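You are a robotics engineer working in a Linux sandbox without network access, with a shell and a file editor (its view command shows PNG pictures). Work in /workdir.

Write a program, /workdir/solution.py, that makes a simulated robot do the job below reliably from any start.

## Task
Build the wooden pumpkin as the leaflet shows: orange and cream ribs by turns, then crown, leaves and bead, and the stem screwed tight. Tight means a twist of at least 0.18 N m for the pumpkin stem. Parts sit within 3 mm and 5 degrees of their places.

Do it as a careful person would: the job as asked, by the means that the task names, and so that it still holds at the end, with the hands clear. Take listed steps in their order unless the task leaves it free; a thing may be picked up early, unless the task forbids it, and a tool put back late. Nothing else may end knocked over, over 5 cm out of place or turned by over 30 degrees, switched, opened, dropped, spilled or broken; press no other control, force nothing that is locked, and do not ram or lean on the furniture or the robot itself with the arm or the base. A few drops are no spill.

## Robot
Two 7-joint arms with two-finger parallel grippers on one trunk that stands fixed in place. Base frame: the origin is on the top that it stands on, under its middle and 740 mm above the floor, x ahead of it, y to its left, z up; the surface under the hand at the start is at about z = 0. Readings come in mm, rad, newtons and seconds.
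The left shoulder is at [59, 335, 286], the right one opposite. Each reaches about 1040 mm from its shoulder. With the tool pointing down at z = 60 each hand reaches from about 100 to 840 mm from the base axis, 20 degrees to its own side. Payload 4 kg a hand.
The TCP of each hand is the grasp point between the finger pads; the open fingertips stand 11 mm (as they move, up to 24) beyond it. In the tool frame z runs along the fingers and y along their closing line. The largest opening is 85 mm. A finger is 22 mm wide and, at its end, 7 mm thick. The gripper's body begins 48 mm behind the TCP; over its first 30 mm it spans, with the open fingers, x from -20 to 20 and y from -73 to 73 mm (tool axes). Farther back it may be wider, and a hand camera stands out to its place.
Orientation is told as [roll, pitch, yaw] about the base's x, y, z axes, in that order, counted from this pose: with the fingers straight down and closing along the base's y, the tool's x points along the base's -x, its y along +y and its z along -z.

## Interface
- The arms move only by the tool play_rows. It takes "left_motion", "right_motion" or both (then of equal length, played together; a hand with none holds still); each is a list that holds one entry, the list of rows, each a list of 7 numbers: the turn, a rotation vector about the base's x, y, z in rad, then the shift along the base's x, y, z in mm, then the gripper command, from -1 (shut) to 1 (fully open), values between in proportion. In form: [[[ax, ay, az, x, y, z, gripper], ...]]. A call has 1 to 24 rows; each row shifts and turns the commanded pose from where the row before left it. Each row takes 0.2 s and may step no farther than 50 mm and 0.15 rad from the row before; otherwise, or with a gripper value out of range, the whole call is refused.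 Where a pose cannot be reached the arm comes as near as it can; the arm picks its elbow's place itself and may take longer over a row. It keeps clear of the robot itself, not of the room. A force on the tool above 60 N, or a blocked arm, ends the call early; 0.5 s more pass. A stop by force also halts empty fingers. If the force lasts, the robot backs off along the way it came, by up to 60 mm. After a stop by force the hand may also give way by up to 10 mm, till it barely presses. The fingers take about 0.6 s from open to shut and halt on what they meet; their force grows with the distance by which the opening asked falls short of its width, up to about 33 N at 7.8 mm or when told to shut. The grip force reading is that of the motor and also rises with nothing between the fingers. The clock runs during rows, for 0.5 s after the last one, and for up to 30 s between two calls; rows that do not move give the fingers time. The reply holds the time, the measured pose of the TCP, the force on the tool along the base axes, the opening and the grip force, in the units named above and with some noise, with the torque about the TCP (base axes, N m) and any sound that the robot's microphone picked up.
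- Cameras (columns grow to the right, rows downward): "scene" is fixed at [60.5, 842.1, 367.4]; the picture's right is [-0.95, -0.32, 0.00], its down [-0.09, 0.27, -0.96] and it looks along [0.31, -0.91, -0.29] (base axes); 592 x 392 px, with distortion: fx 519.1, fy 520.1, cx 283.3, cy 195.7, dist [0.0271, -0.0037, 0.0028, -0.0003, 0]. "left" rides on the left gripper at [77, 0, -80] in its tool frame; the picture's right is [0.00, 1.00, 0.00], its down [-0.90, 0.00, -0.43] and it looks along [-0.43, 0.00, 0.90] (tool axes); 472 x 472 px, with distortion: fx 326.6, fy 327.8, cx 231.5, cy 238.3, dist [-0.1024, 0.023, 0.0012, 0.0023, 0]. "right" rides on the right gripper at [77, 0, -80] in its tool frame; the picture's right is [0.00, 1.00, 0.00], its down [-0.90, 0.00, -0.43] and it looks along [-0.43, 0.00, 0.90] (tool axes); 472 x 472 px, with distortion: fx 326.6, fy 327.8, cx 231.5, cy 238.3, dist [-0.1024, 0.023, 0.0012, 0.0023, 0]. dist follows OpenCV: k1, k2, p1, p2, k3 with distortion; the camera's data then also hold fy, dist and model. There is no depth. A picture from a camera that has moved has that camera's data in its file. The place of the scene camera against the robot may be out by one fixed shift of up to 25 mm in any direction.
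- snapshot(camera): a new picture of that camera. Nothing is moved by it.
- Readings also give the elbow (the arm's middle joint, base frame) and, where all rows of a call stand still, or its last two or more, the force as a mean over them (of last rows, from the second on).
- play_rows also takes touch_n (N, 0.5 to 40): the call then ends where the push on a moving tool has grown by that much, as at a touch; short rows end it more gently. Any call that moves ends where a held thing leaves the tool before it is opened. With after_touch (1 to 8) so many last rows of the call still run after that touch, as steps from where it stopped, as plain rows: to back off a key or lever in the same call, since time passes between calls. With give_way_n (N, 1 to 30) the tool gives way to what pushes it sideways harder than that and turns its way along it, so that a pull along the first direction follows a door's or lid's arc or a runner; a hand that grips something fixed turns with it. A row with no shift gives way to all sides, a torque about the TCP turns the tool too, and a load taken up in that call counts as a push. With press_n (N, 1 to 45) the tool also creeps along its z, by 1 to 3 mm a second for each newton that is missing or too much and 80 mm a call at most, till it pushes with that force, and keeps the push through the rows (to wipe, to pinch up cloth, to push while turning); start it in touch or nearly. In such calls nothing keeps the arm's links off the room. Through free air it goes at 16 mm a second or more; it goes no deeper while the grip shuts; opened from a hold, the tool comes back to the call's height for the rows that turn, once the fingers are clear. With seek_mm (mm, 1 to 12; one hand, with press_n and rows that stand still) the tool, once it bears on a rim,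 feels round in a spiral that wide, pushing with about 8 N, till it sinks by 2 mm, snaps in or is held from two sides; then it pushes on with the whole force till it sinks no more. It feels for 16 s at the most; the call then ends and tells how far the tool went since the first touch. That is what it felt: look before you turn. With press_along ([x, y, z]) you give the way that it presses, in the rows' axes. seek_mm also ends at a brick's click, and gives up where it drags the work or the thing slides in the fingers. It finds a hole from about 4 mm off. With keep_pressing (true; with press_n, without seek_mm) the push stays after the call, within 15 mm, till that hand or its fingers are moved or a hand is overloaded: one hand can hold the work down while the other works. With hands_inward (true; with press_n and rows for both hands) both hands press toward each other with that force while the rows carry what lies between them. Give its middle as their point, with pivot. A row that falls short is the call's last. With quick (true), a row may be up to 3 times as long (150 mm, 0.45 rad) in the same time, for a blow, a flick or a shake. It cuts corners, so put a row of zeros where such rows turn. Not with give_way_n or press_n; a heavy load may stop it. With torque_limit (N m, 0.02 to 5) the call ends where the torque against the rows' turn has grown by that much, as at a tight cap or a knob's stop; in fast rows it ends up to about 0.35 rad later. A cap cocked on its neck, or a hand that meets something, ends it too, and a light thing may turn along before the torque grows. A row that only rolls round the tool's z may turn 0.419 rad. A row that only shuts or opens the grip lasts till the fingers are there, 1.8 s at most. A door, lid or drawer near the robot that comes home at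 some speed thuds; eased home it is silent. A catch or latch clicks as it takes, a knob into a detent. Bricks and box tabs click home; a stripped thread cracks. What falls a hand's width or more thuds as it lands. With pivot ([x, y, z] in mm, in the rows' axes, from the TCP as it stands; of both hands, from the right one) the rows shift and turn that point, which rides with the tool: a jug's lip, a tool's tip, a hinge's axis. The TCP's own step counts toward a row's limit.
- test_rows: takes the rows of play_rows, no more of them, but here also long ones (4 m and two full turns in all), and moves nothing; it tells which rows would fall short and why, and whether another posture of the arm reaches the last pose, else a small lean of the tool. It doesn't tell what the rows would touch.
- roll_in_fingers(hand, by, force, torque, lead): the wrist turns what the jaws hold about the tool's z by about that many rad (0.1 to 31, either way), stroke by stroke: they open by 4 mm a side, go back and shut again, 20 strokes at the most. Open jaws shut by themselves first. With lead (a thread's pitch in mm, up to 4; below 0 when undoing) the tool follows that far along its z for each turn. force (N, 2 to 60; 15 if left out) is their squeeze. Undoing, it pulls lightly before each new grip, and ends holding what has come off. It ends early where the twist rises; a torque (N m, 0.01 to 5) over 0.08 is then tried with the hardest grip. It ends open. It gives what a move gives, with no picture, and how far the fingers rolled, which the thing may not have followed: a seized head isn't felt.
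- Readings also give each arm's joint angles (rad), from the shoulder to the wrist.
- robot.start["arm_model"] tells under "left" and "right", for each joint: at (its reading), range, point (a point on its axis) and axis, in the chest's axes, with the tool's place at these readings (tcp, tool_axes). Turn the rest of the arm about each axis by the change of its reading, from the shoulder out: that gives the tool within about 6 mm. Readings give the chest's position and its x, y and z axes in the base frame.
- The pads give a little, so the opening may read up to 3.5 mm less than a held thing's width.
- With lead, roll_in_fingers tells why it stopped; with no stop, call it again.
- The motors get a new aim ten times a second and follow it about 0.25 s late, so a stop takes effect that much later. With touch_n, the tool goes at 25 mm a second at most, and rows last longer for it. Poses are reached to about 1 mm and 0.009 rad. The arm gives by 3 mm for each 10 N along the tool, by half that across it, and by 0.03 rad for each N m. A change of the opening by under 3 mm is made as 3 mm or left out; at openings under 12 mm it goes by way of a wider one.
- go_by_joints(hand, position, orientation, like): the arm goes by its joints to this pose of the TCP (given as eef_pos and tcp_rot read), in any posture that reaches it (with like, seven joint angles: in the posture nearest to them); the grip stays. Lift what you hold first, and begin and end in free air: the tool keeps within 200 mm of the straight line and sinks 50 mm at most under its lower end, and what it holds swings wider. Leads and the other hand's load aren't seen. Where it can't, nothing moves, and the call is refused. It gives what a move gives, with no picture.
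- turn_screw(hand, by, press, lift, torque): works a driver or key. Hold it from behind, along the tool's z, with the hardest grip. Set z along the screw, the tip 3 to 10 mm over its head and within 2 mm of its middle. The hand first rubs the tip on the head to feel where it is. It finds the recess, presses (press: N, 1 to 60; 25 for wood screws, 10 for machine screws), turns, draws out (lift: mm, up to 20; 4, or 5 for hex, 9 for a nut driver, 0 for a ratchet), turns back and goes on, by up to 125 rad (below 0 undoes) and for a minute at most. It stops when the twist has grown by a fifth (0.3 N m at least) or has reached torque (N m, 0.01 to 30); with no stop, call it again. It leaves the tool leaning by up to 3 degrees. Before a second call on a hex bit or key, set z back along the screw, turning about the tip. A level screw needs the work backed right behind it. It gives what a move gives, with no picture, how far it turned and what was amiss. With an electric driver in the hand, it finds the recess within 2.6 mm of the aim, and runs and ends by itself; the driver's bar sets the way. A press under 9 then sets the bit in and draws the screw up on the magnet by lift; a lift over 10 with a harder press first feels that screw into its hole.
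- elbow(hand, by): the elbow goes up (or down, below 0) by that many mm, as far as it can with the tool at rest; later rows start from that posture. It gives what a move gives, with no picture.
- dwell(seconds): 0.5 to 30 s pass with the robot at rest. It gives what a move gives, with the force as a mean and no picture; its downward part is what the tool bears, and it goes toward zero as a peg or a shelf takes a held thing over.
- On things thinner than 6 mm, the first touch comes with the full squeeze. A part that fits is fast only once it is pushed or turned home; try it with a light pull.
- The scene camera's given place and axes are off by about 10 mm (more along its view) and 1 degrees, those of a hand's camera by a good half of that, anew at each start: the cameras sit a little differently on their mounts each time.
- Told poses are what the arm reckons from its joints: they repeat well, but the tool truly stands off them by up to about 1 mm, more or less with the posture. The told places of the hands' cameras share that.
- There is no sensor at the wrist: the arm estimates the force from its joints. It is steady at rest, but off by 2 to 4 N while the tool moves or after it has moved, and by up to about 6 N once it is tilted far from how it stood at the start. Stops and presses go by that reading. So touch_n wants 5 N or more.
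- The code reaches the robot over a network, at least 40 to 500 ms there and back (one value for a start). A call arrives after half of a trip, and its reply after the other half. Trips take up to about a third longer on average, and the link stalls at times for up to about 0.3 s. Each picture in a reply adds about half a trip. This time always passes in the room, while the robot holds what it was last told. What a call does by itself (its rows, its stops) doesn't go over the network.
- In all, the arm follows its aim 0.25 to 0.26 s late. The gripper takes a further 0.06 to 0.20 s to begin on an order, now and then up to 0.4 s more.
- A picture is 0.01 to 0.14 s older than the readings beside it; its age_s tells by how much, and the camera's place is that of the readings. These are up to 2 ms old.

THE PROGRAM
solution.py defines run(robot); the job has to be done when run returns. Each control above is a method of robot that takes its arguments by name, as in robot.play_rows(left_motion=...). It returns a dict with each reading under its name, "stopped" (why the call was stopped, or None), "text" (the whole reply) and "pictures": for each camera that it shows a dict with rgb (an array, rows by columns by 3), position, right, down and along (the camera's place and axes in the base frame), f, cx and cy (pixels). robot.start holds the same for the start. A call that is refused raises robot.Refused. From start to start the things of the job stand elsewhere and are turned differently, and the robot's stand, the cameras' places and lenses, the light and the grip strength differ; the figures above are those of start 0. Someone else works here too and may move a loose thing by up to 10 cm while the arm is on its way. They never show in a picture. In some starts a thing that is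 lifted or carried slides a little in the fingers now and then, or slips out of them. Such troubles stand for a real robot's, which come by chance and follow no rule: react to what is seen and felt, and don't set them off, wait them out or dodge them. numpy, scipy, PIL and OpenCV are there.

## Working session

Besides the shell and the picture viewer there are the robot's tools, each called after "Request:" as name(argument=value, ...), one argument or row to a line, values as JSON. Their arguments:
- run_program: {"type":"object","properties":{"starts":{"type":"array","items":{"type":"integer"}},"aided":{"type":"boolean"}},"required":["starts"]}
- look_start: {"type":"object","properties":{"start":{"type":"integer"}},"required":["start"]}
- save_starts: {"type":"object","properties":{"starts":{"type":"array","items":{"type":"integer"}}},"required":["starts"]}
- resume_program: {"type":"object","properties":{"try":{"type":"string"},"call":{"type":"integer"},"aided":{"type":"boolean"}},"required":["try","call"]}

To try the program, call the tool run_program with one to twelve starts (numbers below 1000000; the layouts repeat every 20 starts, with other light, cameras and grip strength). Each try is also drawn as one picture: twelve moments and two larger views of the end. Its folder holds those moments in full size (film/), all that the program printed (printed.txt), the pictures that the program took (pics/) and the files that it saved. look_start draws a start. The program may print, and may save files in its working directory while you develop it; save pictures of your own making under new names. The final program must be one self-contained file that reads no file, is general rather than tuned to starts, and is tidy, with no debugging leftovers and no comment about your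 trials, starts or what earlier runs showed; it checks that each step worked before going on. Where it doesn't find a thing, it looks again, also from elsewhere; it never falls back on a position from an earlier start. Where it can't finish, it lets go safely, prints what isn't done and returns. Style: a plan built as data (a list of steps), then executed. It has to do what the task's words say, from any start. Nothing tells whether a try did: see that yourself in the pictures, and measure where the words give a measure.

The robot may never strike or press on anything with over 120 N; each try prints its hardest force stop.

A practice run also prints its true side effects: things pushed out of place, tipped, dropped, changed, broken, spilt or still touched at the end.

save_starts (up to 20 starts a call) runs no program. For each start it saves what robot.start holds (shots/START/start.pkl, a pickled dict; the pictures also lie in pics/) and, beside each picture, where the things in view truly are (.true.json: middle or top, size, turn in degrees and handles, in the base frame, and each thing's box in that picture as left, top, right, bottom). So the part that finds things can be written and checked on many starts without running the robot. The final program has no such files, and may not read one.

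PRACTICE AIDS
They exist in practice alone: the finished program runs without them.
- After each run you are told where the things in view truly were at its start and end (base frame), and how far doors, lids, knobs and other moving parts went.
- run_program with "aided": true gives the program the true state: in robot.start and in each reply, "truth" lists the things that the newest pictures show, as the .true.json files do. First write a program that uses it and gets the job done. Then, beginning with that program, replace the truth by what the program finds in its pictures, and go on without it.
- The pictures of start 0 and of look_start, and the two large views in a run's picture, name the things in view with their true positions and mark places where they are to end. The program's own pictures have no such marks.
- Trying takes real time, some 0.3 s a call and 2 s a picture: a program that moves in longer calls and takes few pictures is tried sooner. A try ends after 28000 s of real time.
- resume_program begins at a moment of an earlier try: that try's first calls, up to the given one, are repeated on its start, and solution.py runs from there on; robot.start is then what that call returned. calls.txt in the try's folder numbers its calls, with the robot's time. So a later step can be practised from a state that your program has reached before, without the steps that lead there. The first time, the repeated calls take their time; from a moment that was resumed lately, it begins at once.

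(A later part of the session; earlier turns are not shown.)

```bash
cd /workdir; ls src dev; wc -l src/*.py; cat src/a_geometry.py src/b_kit.py
```

```text
dev:
_state.py
build.sh
c1.py
cal011.pkl
cal0_left.npy
data.py
e1.py
e10.py
e11.py
e2.py
e3.py
e4.py
e5.py
e6.py
e7.py
e8.py
e9.py
ed.py
geo.py
k1.py
k2.py
k3.py
k4.py
k5.py
k6.py
layouts.py
lib0.py
m1.py
m10.py
m11.py
m12.py
m13.py
m14.py
m15.py
m16.py
m17.py
m18.py
m2.py
m20.py
m21.py
m22.py
m23.py
m3.py
m4.py
m5.py
m6.py
m7.py
m8.py
m9.py
mock.py
mont.py
n1.py
n10.py
n2.py
n3.py
n4.py
n5.py
n6.py
n7.py
n8.py
n9.py
off.py
p1.py
p2.py
p3.py
par.sh
q.npy
q1.py
q2.py
q3.py
q4.py
q5.py
q6.py
r1.py
r2.py
r3.py
r4.py
r5.py
r6.py
r7.py
r8.py
so.py
spy.py
state.py
stub.py
sum.py
top.py
truths.pkl
v1.py
w1.py
x1.py
x2.py

src:
a_geometry.py
b_kit.py
c_vision.py
d_finding.py
d_finding_loose.py
e_arm.py
f_grasps.py
g_hand.py
h_moving.py
i_watching.py
j_finding_again.py
j_handling.py
k_fitting.py
l_plan.py
   235 src/a_geometry.py
    97 src/b_kit.py
   168 src/c_vision.py
   139 src/d_finding.py
    55 src/d_finding_loose.py
   212 src/e_arm.py
    64 src/f_grasps.py
   104 src/g_hand.py
   157 src/h_moving.py
   164 src/i_watching.py
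   113 src/j_finding_again.py
   184 src/j_handling.py
   289 src/k_fitting.py
   110 src/l_plan.py
  2091 total
"""Builds the wooden pumpkin: ribs by turns, then crown, leaves, bead and the stem screwed tight.

All lengths are in mm, all poses are 4 x 4 matrices in the robot's base frame.
"""
import itertools
from collections import namedtuple
from contextlib import suppress
from copy import copy
from functools import lru_cache, partial

import cv2
import numpy as np
from numpy import radians
from numpy.linalg import inv, norm
from scipy.interpolate import CubicSpline
from scipy.ndimage import gaussian_filter, gaussian_filter1d, map_coordinates
from scipy.optimize import least_squares
from scipy.sparse.csgraph import dijkstra
from scipy.spatial.transform import Rotation


class Failed(Exception):
    """Something that was tried did not work."""


class NoWay(Failed):
    """There is no way to do something."""


class Lost(Failed):
    """A thing is not where it was thought to be."""

    def __init__(self, thing):
        super().__init__(f"the {thing.name} is not where it was")
        self.thing = thing


# ------------------------------------------------------------------ geometry

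def shift(x=0.0, y=0.0, z=0.0):
    pose = np.eye(4)
    pose[:3, 3] = x, y, z
    return pose


def turn(x=0.0, y=0.0, z=0.0):
    """The pose that a rotation vector stands for."""
    pose = np.eye(4)
    pose[:3, :3] = cv2.Rodrigues(np.array([x, y, z], float))[0]
    return pose


def nudge(change):
    """A shift and a rotation vector, six numbers, as a pose."""
    return shift(*change[:3]) @ turn(*change[3:])


def flat(x, y, yaw, z=0.0):
    return shift(x, y, z) @ turn(z=yaw)


def yaw_of(pose):
    return np.arctan2(pose[1, 0], pose[0, 0])


def level(pose):
    """The pose as it would be upright on the bench."""
    return flat(*pose[:2, 3], yaw_of(pose))


def turn_between(start, end):
    """The rotation vector, in base axes, that leads from one pose to the other."""
    return Rotation.from_matrix(end[:3, :3] @ start[:3, :3].T).as_rotvec()


def apart(first, second):
    """How far two poses differ, a turn counting as the way of a point 100 mm out."""
    return norm((first - second)[:3, 3]) + 100 * norm(first[:3, :3] - second[:3, :3]) / np.sqrt(2)


def carry(pose, points):
    """The points as they lie after a pose, or after each of a stack of poses."""
    points = np.asarray(points, float)
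    if pose.ndim == 2:
        return points @ pose[:3, :3].T + pose[:3, 3]
    return points @ pose[:, :3, :3].transpose(0, 2, 1) + pose[:, None, :3, 3]


def unit(vectors):
    return vectors / np.maximum(norm(vectors, axis=-1, keepdims=True), 1e-9)


def wrap(angle):
    return (angle + np.pi) % (2 * np.pi) - np.pi


def circle(radius, corners=48):
    angles = np.arange(corners) * 2 * np.pi / corners
    return radius * np.column_stack([np.cos(angles), np.sin(angles)])


def oblong(x0, x1, y0, y1):
    return np.array([[x0, y0], [x1, y0], [x1, y1], [x0, y1]], float)


def anticlockwise(outline):
    outline = np.asarray(outline, float)
    return outline if cv2.contourArea(outline.astype(np.float32), True) > 0 else outline[::-1]


# Points on edges, each with its direction, the normals of the two faces that meet there,
# and whether it lies on the rim of a (dark) hole.
Edges = namedtuple("Edges", "point along face other_face rim")


def edge_points(starts, ends, face, other_face, rim=False, spacing=2.5):
    counts = np.maximum(1, np.round(norm(ends - starts, axis=1) / spacing)).astype(int)
    edge = np.repeat(np.arange(len(starts)), counts)
    part = np.concatenate([(np.arange(n) + 0.5) / n for n in counts])[:, None]
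    return Edges(starts[edge] + part * (ends - starts)[edge], unit(ends - starts)[edge],
                 face[edge], other_face[edge], np.full(len(edge), rim))


def join_edges(several):
    return Edges(*(np.concatenate(column) for column in zip(*several)))


class Solid:
    """An outline drawn out along z. The levels are heights or pairs of height and scale.

    A plate is known by its top edge alone, as the lower one melts into its shadow.
    """

    def __init__(self, outline, levels, holes=(), frame=np.eye(4), plate=False):
        self.outline, self.plate = anticlockwise(outline), plate
        self.heights, self.scales = np.array([(z, 1.0) if np.isscalar(z) else z for z in levels], float).T
        self.holes = [anticlockwise(hole) for hole in holes]
        self.frame, self.inverse = frame, inv(frame)
        self.low = np.append(self.outline.min(0), self.heights[0])
        self.high = np.append(self.outline.max(0), self.heights[-1])
        self.cell = max(0.25, (self.high - self.low)[:2].max() / 300)
        self.corner = self.low[:2] - 20 * self.cell
        inside = np.zeros(((self.high - self.low)[1::-1] / self.cell).astype(int) + 41, np.uint8)
        cv2.fillPoly(inside, [np.round((self.outline - self.corner) / self.cell).astype(np.int32)], 1)
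        self.field = self.cell * (cv2.distanceTransform(1 - inside, cv2.DIST_L2, 5)
                                  - cv2.distanceTransform(inside, cv2.DIST_L2, 5) + inside)

    def moved(self, pose):
        solid = copy(self)
        solid.frame, solid.inverse = pose @ self.frame, inv(pose @ self.frame)
        return solid

    def distance(self, local):
        """Signed distance of points given in the solid's own frame."""
        z = local[..., 2]
        scale = np.interp(z, self.heights, self.scales)
        cells = (local[..., :2] / scale[..., None] - self.corner) / self.cell
        held = np.clip(cells, 0, np.array(self.field.shape[::-1]) - 1)
        index = np.round(held).astype(int)
        across = scale * (self.field[index[..., 1], index[..., 0]] + self.cell * norm(cells - held, axis=-1))
        beyond = np.maximum(self.heights[0] - z, z - self.heights[-1])
        return np.where((across > 0) & (beyond > 0), np.hypot(across, beyond), np.maximum(across, beyond))

    def blocks(self, points, eye, margin):
        """Which of the points the solid hides from the eye (both in the solid's own frame)."""
        way = eye - points
        way = np.where(np.abs(way) < 1e-6, 1e-6, way)
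        room = max(margin, 0.0)
        first, last = (self.low - room - points) / way, (self.high + room - points) / way
        enter = np.maximum(np.minimum(first, last).max(1), 0)
        leave = np.minimum(np.maximum(first, last).min(1), 1)
        hidden = leave > enter
        steps = enter[hidden, None] + (leave - enter)[hidden, None] * np.linspace(0.02, 0.98, 24)
        rays = points[hidden, None] + steps[..., None] * way[hidden, None]
        hidden[hidden] = self.distance(rays).min(1) < margin
        return hidden

    def rings(self):
        return np.array([np.column_stack([self.outline * scale, np.full(len(self.outline), z)])
                         for z, scale in zip(self.heights, self.scales)])

    @property
    def corners(self):
        return carry(self.frame, self.rings().reshape(-1, 3))

    def edges(self):
        rings = self.rings()
        ahead = np.roll(rings, -1, axis=1)
        sides = unit(np.cross((ahead - rings)[:-1], rings[1:] - rings[:-1]))
        up = np.broadcast_to([0.0, 0.0, 1.0], rings[0].shape)
        faces = [(-up, -up), (0.01 * sides[0] - up, up)] if self.plate else zip([-up, *sides], [*sides, up])
        found = [edge_points(ring, following, *pair) for ring, following, pair in zip(rings, ahead, faces)]
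        found += [edge_points(rings[k], rings[k + 1], sides[k], np.roll(sides[k], 1, axis=0), spacing=1.5)
                  for k in range(len(sides))]
        for hole in self.holes:
            ring = np.column_stack([hole, np.full(len(hole), self.heights[-1])])
            ahead = np.roll(ring, -1, axis=0)
            up = np.broadcast_to([0.0, 0.0, 1.0], ring.shape)
            found.append(edge_points(ring, ahead, up, unit(np.cross(up, ahead - ring)), True, 2.0))
        point, along, face, other_face, rim = join_edges(found)
        axes = self.frame[:3, :3].T
        return Edges(carry(self.frame, point), along @ axes, face @ axes, other_face @ axes, rim)


def block(x0, x1, y0, y1, z0, z1, **more):
    return Solid(oblong(x0, x1, y0, y1), [z0, z1], **more)


class Shape:
    """A rigid thing made of solids, with a thinned-out set of points on it for clearance checks."""

    def __init__(self, *solids, spacing=8.0):
        self.solids = solids
        self.edges = join_edges([solid.edges() for solid in solids])
        outer = self.edges.point[~self.edges.rim]
        self.points = outer[np.unique(np.round(outer / spacing), axis=0, return_index=True)[1]]
        self.low, self.high = outer.min(0), outer.max(0)
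        self.middle = (self.low + self.high) / 2

    def distance(self, pose, points, within=60.0):
        """Distance of the points from the thing at this pose, exact up to the given size."""
        local = carry(inv(pose), points)
        result = norm(np.maximum(0, np.maximum(self.low - local, local - self.high)), axis=-1)
        near = result < within
        if near.any():
            result[near] = np.min([solid.distance(carry(solid.inverse, local[near])) for solid in self.solids], 0)
        return result

    def hides(self, pose, points, eye, margin):
        hidden = np.zeros(len(points), bool)
        for solid in self.solids:
            into = solid.inverse @ inv(pose)
            hidden |= solid.blocks(carry(into, points), carry(into, eye), margin)
        return hidden


# ------------------------------------------------------------------ the shapes of the kit and of the hand

def curve(knots, count):
    knots = np.array(knots, float)
    run = np.append(0, np.cumsum(norm(np.diff(knots, axis=0), axis=1)))
    return CubicSpline(run, knots)(np.linspace(0, run[-1], count))


def slots(inner, outer, width):
    return [oblong(inner, outer, -width / 2, width / 2) @ turn(z=k * SLOT_ANGLE)[:2, :2].T for k in range(10)]


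def leaf(blade):
    """A leaf: a round eye with the hole at the origin, and the blade along x."""
    blade = curve(blade, 22)
    angles = np.linspace(1, -1, 30) * (np.pi - np.arctan2(blade[0, 1], blade[0, 0]))
    eye = norm(blade[0]) * np.column_stack([-np.cos(angles), np.sin(angles)])
    outline = np.vstack([blade[:0:-1], eye, blade[1:-1] * [1, -1]])
    return Shape(Solid(outline, [0, 8], [circle(HOLE, 16)], plate=True), spacing=5)


SLOT_ANGLE = np.pi / 5
HOLE = 4.3
ROD_TOP = 184.0
UPRIGHT = turn(x=np.pi / 2)
FLIPS = (np.eye(4), turn(z=np.pi))
BASE = Shape(Solid(circle(70, 120), [0, 8]), Solid(circle(68, 120), [8, 24], slots(42.7, 57.3, 6.6)),
             Solid(circle(11, 24), [24, 108]),
             Solid(circle(36, 60), [108, 120], slots(18.7, 31.3, 6.6)),
             Solid(circle(4, 16), [120, ROD_TOP]))

# A rib's frame is that of the base when the rib sits in the slots on the x axis.
RIB_OUTLINE = np.vstack([
    [(40, 24), (43.1, 24), (43.1, 16.7), (44.4, 15.3), (55.8, 15.3), (57.1, 16.7), (57.1, 24)],
    curve([(59.2, 24), (72.8, 32.9), (85.2, 46.5), (93.8, 63.4), (98.1, 85.6), (95.1, 107.8), (84.5, 128.2),
           (69.4, 140.8), (53.3, 143.3), (43.5, 140.8), (36.7, 134)], 50),
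    [(16.4, 134), (16.4, 120.2), (19.2, 120.2), (19.2, 114.7), (20.5, 113.4), (29.8, 113.4), (31.1, 114.7), (31.1, 120.2)],
    curve([(47.6, 120.3), (57.6, 121), (67.6, 114.5), (75, 103.1), (78.4, 85.4), (75.1, 65.9), (66.3, 51.3),
           (53.6, 41.7), (40, 39.3)], 40)])
RIB = Shape(Solid(RIB_OUTLINE, [-3, 3], frame=UPRIGHT), spacing=6)
RIB_TABS = np.array([[25.1, 0, 113.4], [50.1, 0, 15.3]])
TAB_LENGTH = 8.7
RIB_BAND = np.array([88.2, 0, 85.5])

RACK_SEATS = [shift(0, 42 * k, -9.7) for k in range(-2, 3)]
RACK = Shape(block(3.3, 74.5, -105.3, 105.3, 0, 14), block(3.3, 15, -105.3, 105.3, 14, 97),
             block(3.3, 34.5, -105.3, 105.3, 97, 110), block(29, 51, -127, 127, 0, 4))

CROWN = Shape(Solid(circle(33.1, 72), [0, 12], [circle(HOLE, 16)], plate=True), spacing=5)
LARGE_LEAF = leaf([(7.7, 10.5), (14.2, 15.6), (20.8, 18.7), (28.4, 20), (37.9, 18.9), (47.4, 15), (56.8, 9.2), (66.6, 0)])
SMALL_LEAF = leaf([(8.4, 10.1), (14.2, 13.4), (22.7, 15.1), (32.2, 13.1), (41.7, 8), (50.5, 0)])
BEAD = Shape(Solid(circle(14, 36), [(0, 0.9), (3.5, 0.975), (7, 1), (10.5, 0.975), (14, 0.9)], [circle(HOLE, 16)]), spacing=5)
STEM = Shape(Solid(circle(16.1, 6), [(0, 1), (24.5, 0.753), (42.2, 0.78), (45.1, 0.65)]), spacing=5)
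ROUND, LEAVES = (BASE, CROWN, BEAD), (LARGE_LEAF, SMALL_LEAF)
FLATS = np.pi / 3  # from one face of the stem to the next
STROKE = 2 * FLATS
TWIST = 0.28

# The leaflet on its stand: the origin is the middle of its front edge, and x points to its back.
LEAFLET = Shape(Solid([(0, 0), (195, 0), (195, 6), (150, 6), (155, 268), (145, 268)], [-212, 212], frame=UPRIGHT))

TRUNK = Shape(Solid(circle(49, 16), [0, 55]), block(-32, 32, -32, 32, 55, 88), block(-112, 72, -26, 26, 85, 106),
              Solid(circle(18, 12), [0, 700], frame=shift(2, 0, 100) @ turn(y=-0.235)),
              block(-190, 30, -120, 120, 780, 1050))


def fingertip(width):
    """How far the fingertips stand beyond the TCP at this opening."""
    return np.sqrt(57.15 ** 2 - (width / 2 - 5.7) ** 2) - 32.8


def pad_shape(width):
    tip, gap = fingertip(width), width / 2
    outline = [(-11, tip - 38), (11, tip - 38), (11, tip - 3), (8, tip), (-8, tip), (-11, tip - 3)]
    return Shape(*(Solid(outline, [gap, gap + 7.2], frame=side @ UPRIGHT) for side in FLIPS))


def knuckle_shape(width):
    tip, gap = fingertip(width), width / 2
    outline = [(gap + 1, tip - 42), (gap + 28, tip - 42), (gap + 34, tip - 52), (64 + 0.14 * width, -66 - 0.35 * width),
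               (30, -90), (max(1, 0.3 * gap), -60)]
    return Shape(block(-20, 20, -43, 43, -105, -48),
                 *(Solid(outline, [-19, 19], frame=side @ turn(z=np.pi / 2) @ UPRIGHT) for side in FLIPS))


@lru_cache(maxsize=None)
def finger_shape(width):
    tip, gap = fingertip(width), width / 2
    return Shape(*pad_shape(width).solids, *knuckle_shape(width).solids,
                 *(block(-8, 8, gap + 7, gap + 14, tip - 42, tip - 6, frame=side) for side in FLIPS))


@lru_cache(maxsize=None)
def hand_shape(width):
    return Shape(*finger_shape(width).solids, Solid(circle(39, 12), [-200, -105]), block(-57, -30, -19, 19, -125, -86),
                 block(35, 84, -45, 45, -170, -138), block(62, 102, -15, 15, -119, -85), spacing=7)
```

```bash
cd /workdir; cat src/c_vision.py src/d_finding_loose.py
```

```text
# ------------------------------------------------------------------ pictures and edge fitting

class View:
    """One picture of a hand's camera. Its pose is the told one, corrected by how the camera sits on its mount."""

    def __init__(self, picture, hand):
        self.rgb, self.hand = picture["rgb"], hand
        self.told = np.eye(4)
        axes = np.column_stack([picture[name] for name in ("right", "down", "along")])
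        self.told[:3, :3] = Rotation.from_matrix(axes).as_matrix()
        self.told[:3, 3] = picture["position"]
        self.focal = np.array([picture["f"], picture.get("fy", picture["f"])])
        self.centre = np.array([picture["cx"], picture["cy"]])
        self.dist = picture.get("dist", np.zeros(5))
        self.size = np.array(self.rgb.shape[1::-1])
        self.fingers = finger_shape(round(hand.width)), hand.pose

    def blurred(self, blur=0.7):
        return cv2.GaussianBlur(np.float32(self.rgb), (0, 0), blur)

    @property
    def pose(self):
        return self.told @ self.hand.mounting

    def pixels(self, points, pose=None):
        """Where points of the base frame show; those out of sight land far outside the picture."""
        pose = self.pose if pose is None else pose
        local = (points - pose[:3, 3]) @ pose[:3, :3]
        depth = np.maximum(local[..., 2], 1e-3)
        x, y = np.clip(local[..., 0] / depth, -1.3, 1.3), np.clip(local[..., 1] / depth, -1.3, 1.3)
        k1, k2, p1, p2, k3 = self.dist
        r2 = x * x + y * y
        gain = 1 + r2 * (k1 + r2 * (k2 + r2 * k3))
        bent = np.stack([x * gain + 2 * p1 * x * y + p2 * (r2 + 2 * x * x),
                         y * gain + 2 * p2 * x * y + p1 * (r2 + 2 * y * y)], -1)
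        return np.where(local[..., 2:] > 1, self.centre + self.focal * bent, -1000.0)

    def shows(self, pixels, border=0.0):
        return ((pixels >= border) & (pixels <= self.size - 1 - border)).all(-1)

    def sample(self, image, pixels):
        """The image's values at an array (rows, columns, 2) of pixel places."""
        return cv2.remap(image, pixels.astype(np.float32), None, cv2.INTER_LINEAR, borderMode=cv2.BORDER_REPLICATE)


def visible_edges(view, shape, pose, others):
    """The shape's outline and hole rims in this view: points (own frame), outward pixel normals, rim flags."""
    edges, eye = shape.edges, view.pose[:3, 3]
    sight = unit(carry(inv(pose), eye) - edges.point)
    facing, other_facing = (sight * edges.face).sum(1), (sight * edges.other_face).sum(1)
    keep = np.where(edges.rim, facing > 0.3, (facing > 0) != (other_facing > 0))
    point, along, face, other_face, rim = (column[keep] for column in edges)
    placed = carry(pose, point)
    pixels = view.pixels(placed)
    keep = view.shows(pixels, 8) & ~shape.hides(pose, placed, eye, -0.6)
    lifted = placed + 3.0 * unit(eye - placed)
    for other, other_pose in [*others, view.fingers]:
        keep[keep] = ~other.hides(other_pose, lifted[keep], eye, 1.5)
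    tangent = view.pixels(carry(pose, point + 0.5 * along)) - pixels
    keep &= norm(tangent, axis=1) > 0.25 * 0.5 * view.focal[0] / norm(eye - placed, axis=1)
    normal = unit(tangent[:, ::-1] * [1, -1])
    outward = np.where(rim[:, None], other_face, unit(face + other_face))
    normal *= np.sign(((view.pixels(carry(pose, point + 0.5 * outward)) - pixels) * normal).sum(1))[:, None]
    return point[keep], normal[keep], rim[keep]


def edge_strength(step, rim):
    """How well a colour step (outside less inside) stands for an edge: holes must be the darker side."""
    light = step.mean(-1)
    return np.where(rim, np.maximum(-light, 0), np.sqrt(0.35 * light ** 2 + ((step - light[..., None]) ** 2).sum(-1)))


def pivoted(pose, middle, yaw):
    """The pose turned about the upright line through one of its points."""
    centre = carry(pose, middle)
    return shift(*centre) @ turn(z=yaw) @ shift(*-centre) @ pose


def nearby_poses(pose, middle, reach, swing, steps):
    """Poses on the bench within reach of this one and turned by up to swing; the middle one is the pose itself."""
    parts = np.linspace(-1, 1, 2 * steps + 1)
    turns = np.array([pivoted(pose, middle, yaw) for yaw in np.unique(swing * parts)])
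    return (np.array([shift(reach * x, reach * y) for x in parts for y in parts])[:, None] @ turns).reshape(-1, 4, 4)


def steps_across(view, image, poses, points, outward):
    """For each pose and each point on the outline, the image's value just outside less that just inside."""
    pixels = view.pixels(carry(poses, points))
    return view.sample(image, pixels + outward) - view.sample(image, pixels - outward)


def best_pose(view, shape, poses, others, blur=1.5):
    """Of poses that lie close together, the one whose outline meets the most edges in the picture."""
    point, normal, rim = visible_edges(view, shape, poses[len(poses) // 2], others)
    if len(point) < 12:
        return poses[len(poses) // 2]
    some, image = slice(None, None, max(1, len(point) // 300)), view.blurred(blur)
    strengths = (edge_strength(steps_across(view, image, batch, point[some], blur * normal[some]), rim[some])
                 for batch in np.array_split(poses, 1 + len(poses) // 200))
    return poses[np.concatenate([(strength / (strength + 10)).sum(1) for strength in strengths]).argmax()]


Matches = namedtuple("Matches", "point pixel normal weight reach tried")


def match_edges(view, shape, pose, others, within):
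    """For each visible edge point, the picture's nearest strong edge within so many mm (or two pixels) across it."""
    point, normal, rim = visible_edges(view, shape, pose, others)
    if not len(point):
        return Matches(point, normal, normal, np.zeros(0), np.zeros(0), 0)
    placed = carry(pose, point)
    pixels = view.pixels(placed)
    reach = np.clip(within * view.focal[0] / norm(placed - view.pose[:3, 3], axis=1), 2, 14)[:, None]
    offsets = np.arange(-reach.max() - 1.5, reach.max() + 1.51, 0.25)
    lines = pixels[:, None] + offsets[:, None] * normal[:, None]
    aside, image = normal[:, None, ::-1] * [0.8, -0.8], view.blurred()
    profile = sum(view.sample(image, lines + k * aside) for k in (-1, 0, 1)) / 3
    strength = edge_strength(4 * gaussian_filter1d(profile, 2.0, axis=1, order=1, mode="nearest"), rim[:, None])
    peaks = (strength >= np.roll(strength, 1, 1)) & (strength > np.roll(strength, -1, 1)) & (np.abs(offsets) <= reach)
    best = (peaks * strength * np.exp(-0.7 * (offsets / reach) ** 2)).argmax(1).clip(1, len(offsets) - 2)
    rows = np.arange(len(point))
    before, top, after = (strength[rows, best + k] for k in (-1, 0, 1))
    offset = offsets[best] + 0.125 * (before - after) / np.minimum(before - 2 * top + after, -1e-6)
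    found = peaks[rows, best] & (top > 2.0)
    weight = top / (top + 5.0)
    return Matches(point[found], (pixels + offset[:, None] * normal)[found], normal[found],
                   weight[found], reach[found, 0], len(point))


def misfit(view, pose, matches, camera=None):
    """Pixel distances between the matched edges and the model at this pose."""
    return ((view.pixels(carry(pose, matches.point), camera) - matches.pixel) * matches.normal).sum(1)


Fit = namedtuple("Fit", "pose share count")


def fit_pose(views, shape, pose, spread, others=(), axes=None, stages=(3.0, 2.0, 1.0, 0.0)):
    """Moves a shape till its edges meet those in the pictures.

    spread gives the expected error along and about the axes (the base's, through the shape's middle,
    unless a frame is given); zero keeps that freedom fixed. The result tells which share of the
    visible edge was found, and at how many points.
    """
    spread = np.asarray(spread, float)
    free = spread > 0
    axes = shift(*carry(pose, shape.middle)) if axes is None else axes
    start = inv(axes) @ pose

    def posed(amounts):
        change = np.zeros(6)
        change[free] = amounts * spread[free]
        return axes @ nudge(change) @ start

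    def errors(amounts):
        moved = posed(amounts)
        return np.concatenate([4.0 * found.weight / found.reach * misfit(view, moved, found) for view, found in matched]
                              + [np.repeat(amounts, 9) / 3])

    amounts = np.zeros(free.sum())
    for within in stages:
        matched = [(view, match_edges(view, shape, posed(amounts), others, within)) for view in views]
        if free.any():
            amounts = least_squares(errors, amounts, loss="cauchy", max_nfev=25).x
    pose = posed(amounts)
    close = sum(int((np.abs(misfit(view, pose, found)) < 1.2).sum()) for view, found in matched)
    return Fit(pose, close / max(1, sum(found.tried for _, found in matched)), close)


# ------------------------------------------------------------------ finding a part that lies anyhow

SPACE = np.stack(np.mgrid[-200:201:CELL, -200:201:CELL, -1:200:CELL], -1)


def stray_votes(view, colours, others):
    """For each pixel: 1 for these colours, unless one of the other things accounts for them; -1 for the bench top."""
    own, bench = likeness(view, colours), likeness(view, ["bench"])
    for shown, shape, pose in others:
        there = covered(view, [(shape, pose)])
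        if there.any():
            own, bench = np.where(there, np.minimum(own, 1 - shown(view)), own), bench * ~there
    return cv2.GaussianBlur(np.float32(own - bench), (0, 0), 1.0)


def filled(views, votes, points):
    """How far the pictures agree that the part is at each of these points, from -1 to 1."""
    total, weight = 0.0, 0.6
    for view, image in zip(views, votes):
        pixels = view.pixels(points.reshape(len(points), -1, 3))
        nearness = view.shows(pixels) * np.minimum(330 / norm(points - view.pose[:3, 3], axis=-1), 1.2).reshape(len(points), -1) ** 2
        vote = view.sample(image, pixels)
        total, weight = total + nearness * np.minimum(vote, 2 * vote), weight + nearness
    return (total / weight).reshape(points.shape[:-1])


def loose_poses(field, corner, shape):
    """Poses, found by chance and climbing, at which a shape best fills a field over the cells of SPACE. The best is first."""
    chance = np.random.default_rng(0)
    inner = chance.uniform(shape.low, shape.high, (3000, 3))
    inner = inner[shape.distance(np.eye(4), inner) < -1][:60] - shape.middle
    size = norm(inner, axis=1).max()
    seeds = corner + CELL * np.argwhere(field >= 0.5 * field.max() - 0.01)
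    turns = Rotation.random(30000, random_state=chance)
    middles = chance.choice(seeds, len(turns)) - turns.apply(chance.choice(inner, len(turns)))

    def scores(turns, middles, image):
        cells = (inner @ turns.as_matrix().transpose(0, 2, 1) + middles[:, None] - corner) / CELL
        return map_coordinates(image, cells.T, order=1, cval=-1).mean(0)

    for reach, count in ((6, 400), (4, 200), (3, 100), (2, 60), (1, 60)):
        image = gaussian_filter(np.maximum(field, -0.5 / reach), (reach - 1) / CELL)
        best = np.argsort(-scores(turns, middles, image))[:count]
        turns, middles = turns[best], middles[best]
        for _ in range(8):
            parents = np.repeat(np.arange(count), 12)
            steps = chance.normal(size=(len(parents), 6)) * reach * np.tile(np.linspace(0, 1, 12), count)[:, None]
            turns, middles = Rotation.from_rotvec(steps[:, 3:] / size) * turns[parents], middles[parents] + steps[:, :3]
            found = scores(turns, middles, image).reshape(count, 12)
            best = 12 * np.arange(count) + found.argmax(1)
            turns, middles = turns[best], middles[best]
    return [(found[k].max(), shift(*middles[k]) @ turn(*turns[k].as_rotvec()) @ shift(*-shape.middle))
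            for k in np.argsort(-found.max(1))]
```

```bash
cd /workdir; cat src/d_finding.py
```

```text
# ------------------------------------------------------------------ finding things by colour, as seen from above

# Colours against that of the bench top (see shades), each with how far it strays.
COLOURS = {
    "bench": ((0.0, 0.0, -0.15), (0.035, 0.04, 0.45)),
    "paper": ((0.13, 0.04, 0.4), (0.06, 0.07, 0.3)),
    "walnut": ((0.3, -0.1, -0.42), (0.08, 0.1, 0.4)),
    "bark": ((0.3, -0.11, -0.75), (0.1, 0.1, 0.35)),
    "beech": ((0.23, -0.16, 0.0), (0.07, 0.08, 0.45)),
    "cream": ((0.17, -0.08, 0.05), (0.05, 0.07, 0.45)),
    "orange": ((0.72, -0.52, -0.6), (0.2, 0.22, 0.5)),
    "yellow": ((0.3, -0.6, 0.0), (0.1, 0.2, 0.4)),
    "green": ((-0.04, -0.16, -0.35), (0.04, 0.05, 0.3)),
}
CELL = 4.0
GRID = np.stack(np.meshgrid(np.arange(-500, 1000, CELL), np.arange(-1000, 1000, CELL), [0.0]), -1)[:, :, 0]


def shades(view):
    """For each pixel the logarithms of red over green, of blue over green, and of green."""
    red, green, blue = np.log(view.blurred() + 4).transpose(2, 0, 1)
    return np.dstack([red - green, blue - green, green])


def bench_tint(views):
    """The shade of the bench top in one camera's pictures: what prevails in front of the robot."""
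    points, samples = GRID[norm(GRID - (300, 0, 0), axis=-1) < 250], []
    for view in views:
        pixels = view.pixels(points)
        samples.append(view.sample(shades(view), pixels[None])[0][view.shows(pixels)])
    samples = np.vstack(samples)
    tint = np.median(samples, 0)
    for _ in range(4):
        tint = np.median(samples[norm((samples - tint)[:, :2], axis=1) < 0.08], 0)
    return tint


def likeness(view, colours):
    """For each pixel, from 0 to 1, how well it matches one of these colours."""
    shade = shades(view) - view.hand.tint
    return np.max([0 * shade[..., 0], *(np.exp(-(((shade - middle) / spread) ** 2).sum(-1) ** 2 / 16)
                                        for middle, spread in map(COLOURS.get, colours))], 0)


def covered(view, known):
    """Which pixels show one of these shapes, or nearly."""
    mask = np.zeros(view.rgb.shape[:2], np.uint8)
    for shape, pose in known:
        for solid in shape.solids:
            rings = np.int32(view.pixels(carry(pose @ solid.frame, solid.rings())))
            sides = np.stack([rings[:-1], rings[1:], np.roll(rings[1:], 1, 1), np.roll(rings[:-1], 1, 1)], 2)
            for face in (rings[0], rings[-1], *sides.reshape(-1, 4, 2)):
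                if face.min() > -1000:
                    cv2.fillPoly(mask, [face], 1)
    return cv2.dilate(mask, np.ones((3, 3))) > 0


def colour_votes(view, colours, known):
    """For each pixel a vote (1: one of these colours, -1: the bench top) and its weight, nil where a known thing is."""
    vote = likeness(view, colours) - likeness(view, ["bench"])
    return np.float32(np.dstack([vote, 0.3 + 0.7 * np.abs(vote)]) * ~covered(view, [*known, view.fingers])[..., None])


def from_above(views, votes, height):
    """What the votes come to over each cell of the grid at this height, and their weight. Near pictures count more."""
    points, total = GRID + (0, 0, height), np.zeros((2, *GRID.shape[:2]), np.float32)
    for view, image in zip(views, votes):
        pixels = view.pixels(points)
        nearness = view.shows(pixels) * (500 / norm(points - view.pose[:3, 3], axis=-1)) ** 2
        total += nearness * view.sample(image, pixels).transpose(2, 0, 1)
    return total[0] / (total[1] + 0.1), total[1]


def bench_outline(views):
    """The corners of the bench top, anticlockwise."""
    bare = from_above(views, [colour_votes(view, [], []) for view in views], 0)[0] < -0.3
    bare = cv2.morphologyEx(np.uint8(bare), cv2.MORPH_OPEN, np.ones((7, 7)))
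    return anticlockwise(cv2.boxPoints(cv2.minAreaRect(np.float32(GRID[bare > 0, :2]))))


def sides_of(corners):
    """For each side of a convex outline its outward normal and its distance from the origin."""
    outward = unit(np.roll(corners, -1, 0) - corners)[:, ::-1] * [1, -1]
    return np.column_stack([outward, np.zeros(len(corners)), (corners * outward).sum(1)])


def depth_within(corners, points):
    sides = sides_of(corners)
    return (sides[:, 3] - points @ sides[:, :3].T).min(-1)


def rough_pose(layer, shape, resting, allowed):
    """The pose on the bench at which a shape is most of its colours and has most bench round it, and a score up to 1."""
    points = carry(resting, shape.points)
    reach, top = norm(points[:, :2], axis=1).max(), points[:, 2].max()
    gap = 2 + 0.06 * top
    half = int((reach + 3 * gap + 8) / CELL) + 1
    cells = CELL * np.stack(np.meshgrid(*[np.arange(-half, half + 1)] * 2, [0]), -1)[:, :, 0]
    heights = np.arange(min(10, top / 2), min(top, 140), 40)
    distances = np.array([shape.distance(resting, cells + (0, 0, z)) for z in heights])
    ring = np.abs(distances.min(0) - 2 * gap - 4) < gap + 4
    stencils, best = np.float32([-1.0 * ring / ring.sum(), *((distances < 0) / (distances < 0).sum())]), (-1.0, None)
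    for yaw in range(0, 360, 360 if shape in ROUND else 10):
        matrix = cv2.getRotationMatrix2D((half, half), -yaw, 1)
        around, *layers = (cv2.filter2D(layer(z), -1, cv2.warpAffine(stencil, matrix, stencil.shape))
                           for z, stencil in zip([0, *heights], stencils))
        score = np.sqrt(np.maximum(around, 0) * np.maximum(sum(layers), 0)) * allowed
        if score.max() > best[0]:
            best = score.max(), flat(*GRID.reshape(-1, 3)[score.argmax(), :2], radians(yaw)) @ resting
    return best


def snug_pose(views, votes, shape, pose, known):
    """Shifts and turns a pose till the shape's outline parts its colours from the bench. Gives a score and the pose."""
    size = norm(shape.high - shape.middle)
    for reach in size * np.array([0.3, 0.15, 0.15, 0.07, 0.03]):
        poses, scores = nearby_poses(pose, shape.middle, reach, (shape not in ROUND) * 1.5 * reach / size, 3), 0.0
        for view, image in zip(views, votes):
            point, normal, rim = visible_edges(view, shape, pose, known)
            if (~rim).sum() > 10:
                scale = view.focal[0] / norm(carry(pose, shape.middle) - view.pose[:3, 3])
                blur, every = max(1.5, 0.3 * reach * scale), 1 + len(point) // 150
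                image = cv2.GaussianBlur(image[..., 0], (0, 0), blur)
                steps = steps_across(view, image, poses, point[~rim][::every], blur * normal[~rim][::every])
                scores = scores - steps.sum(1) * every * scale
        pose = poses[np.argmax(scores)] if np.any(scores) else pose
    return np.max(scores), pose


def likely_pose(views, shape, colours, restings, known, allowed):
    """Where a thing most likely rests on the bench, by its colours. Gives a score up to 1 and the pose."""
    votes = [colour_votes(view, colours, known) for view in views]
    layer = lru_cache(lambda height: np.minimum(from_above(views, votes, height)[0], allowed))
    rough = [rough_pose(layer, shape, resting, allowed) for resting in restings]
    poses = [pivoted(pose, shape.middle, yaw) for _, pose in rough for yaw in (0, np.pi)[:1 if shape in ROUND else 2]]
    snug = [snug_pose(views, votes, shape, pose, known) for pose in poses]
    return max(score for score, _ in rough), max(snug, key=lambda scored: scored[0])[1]
```

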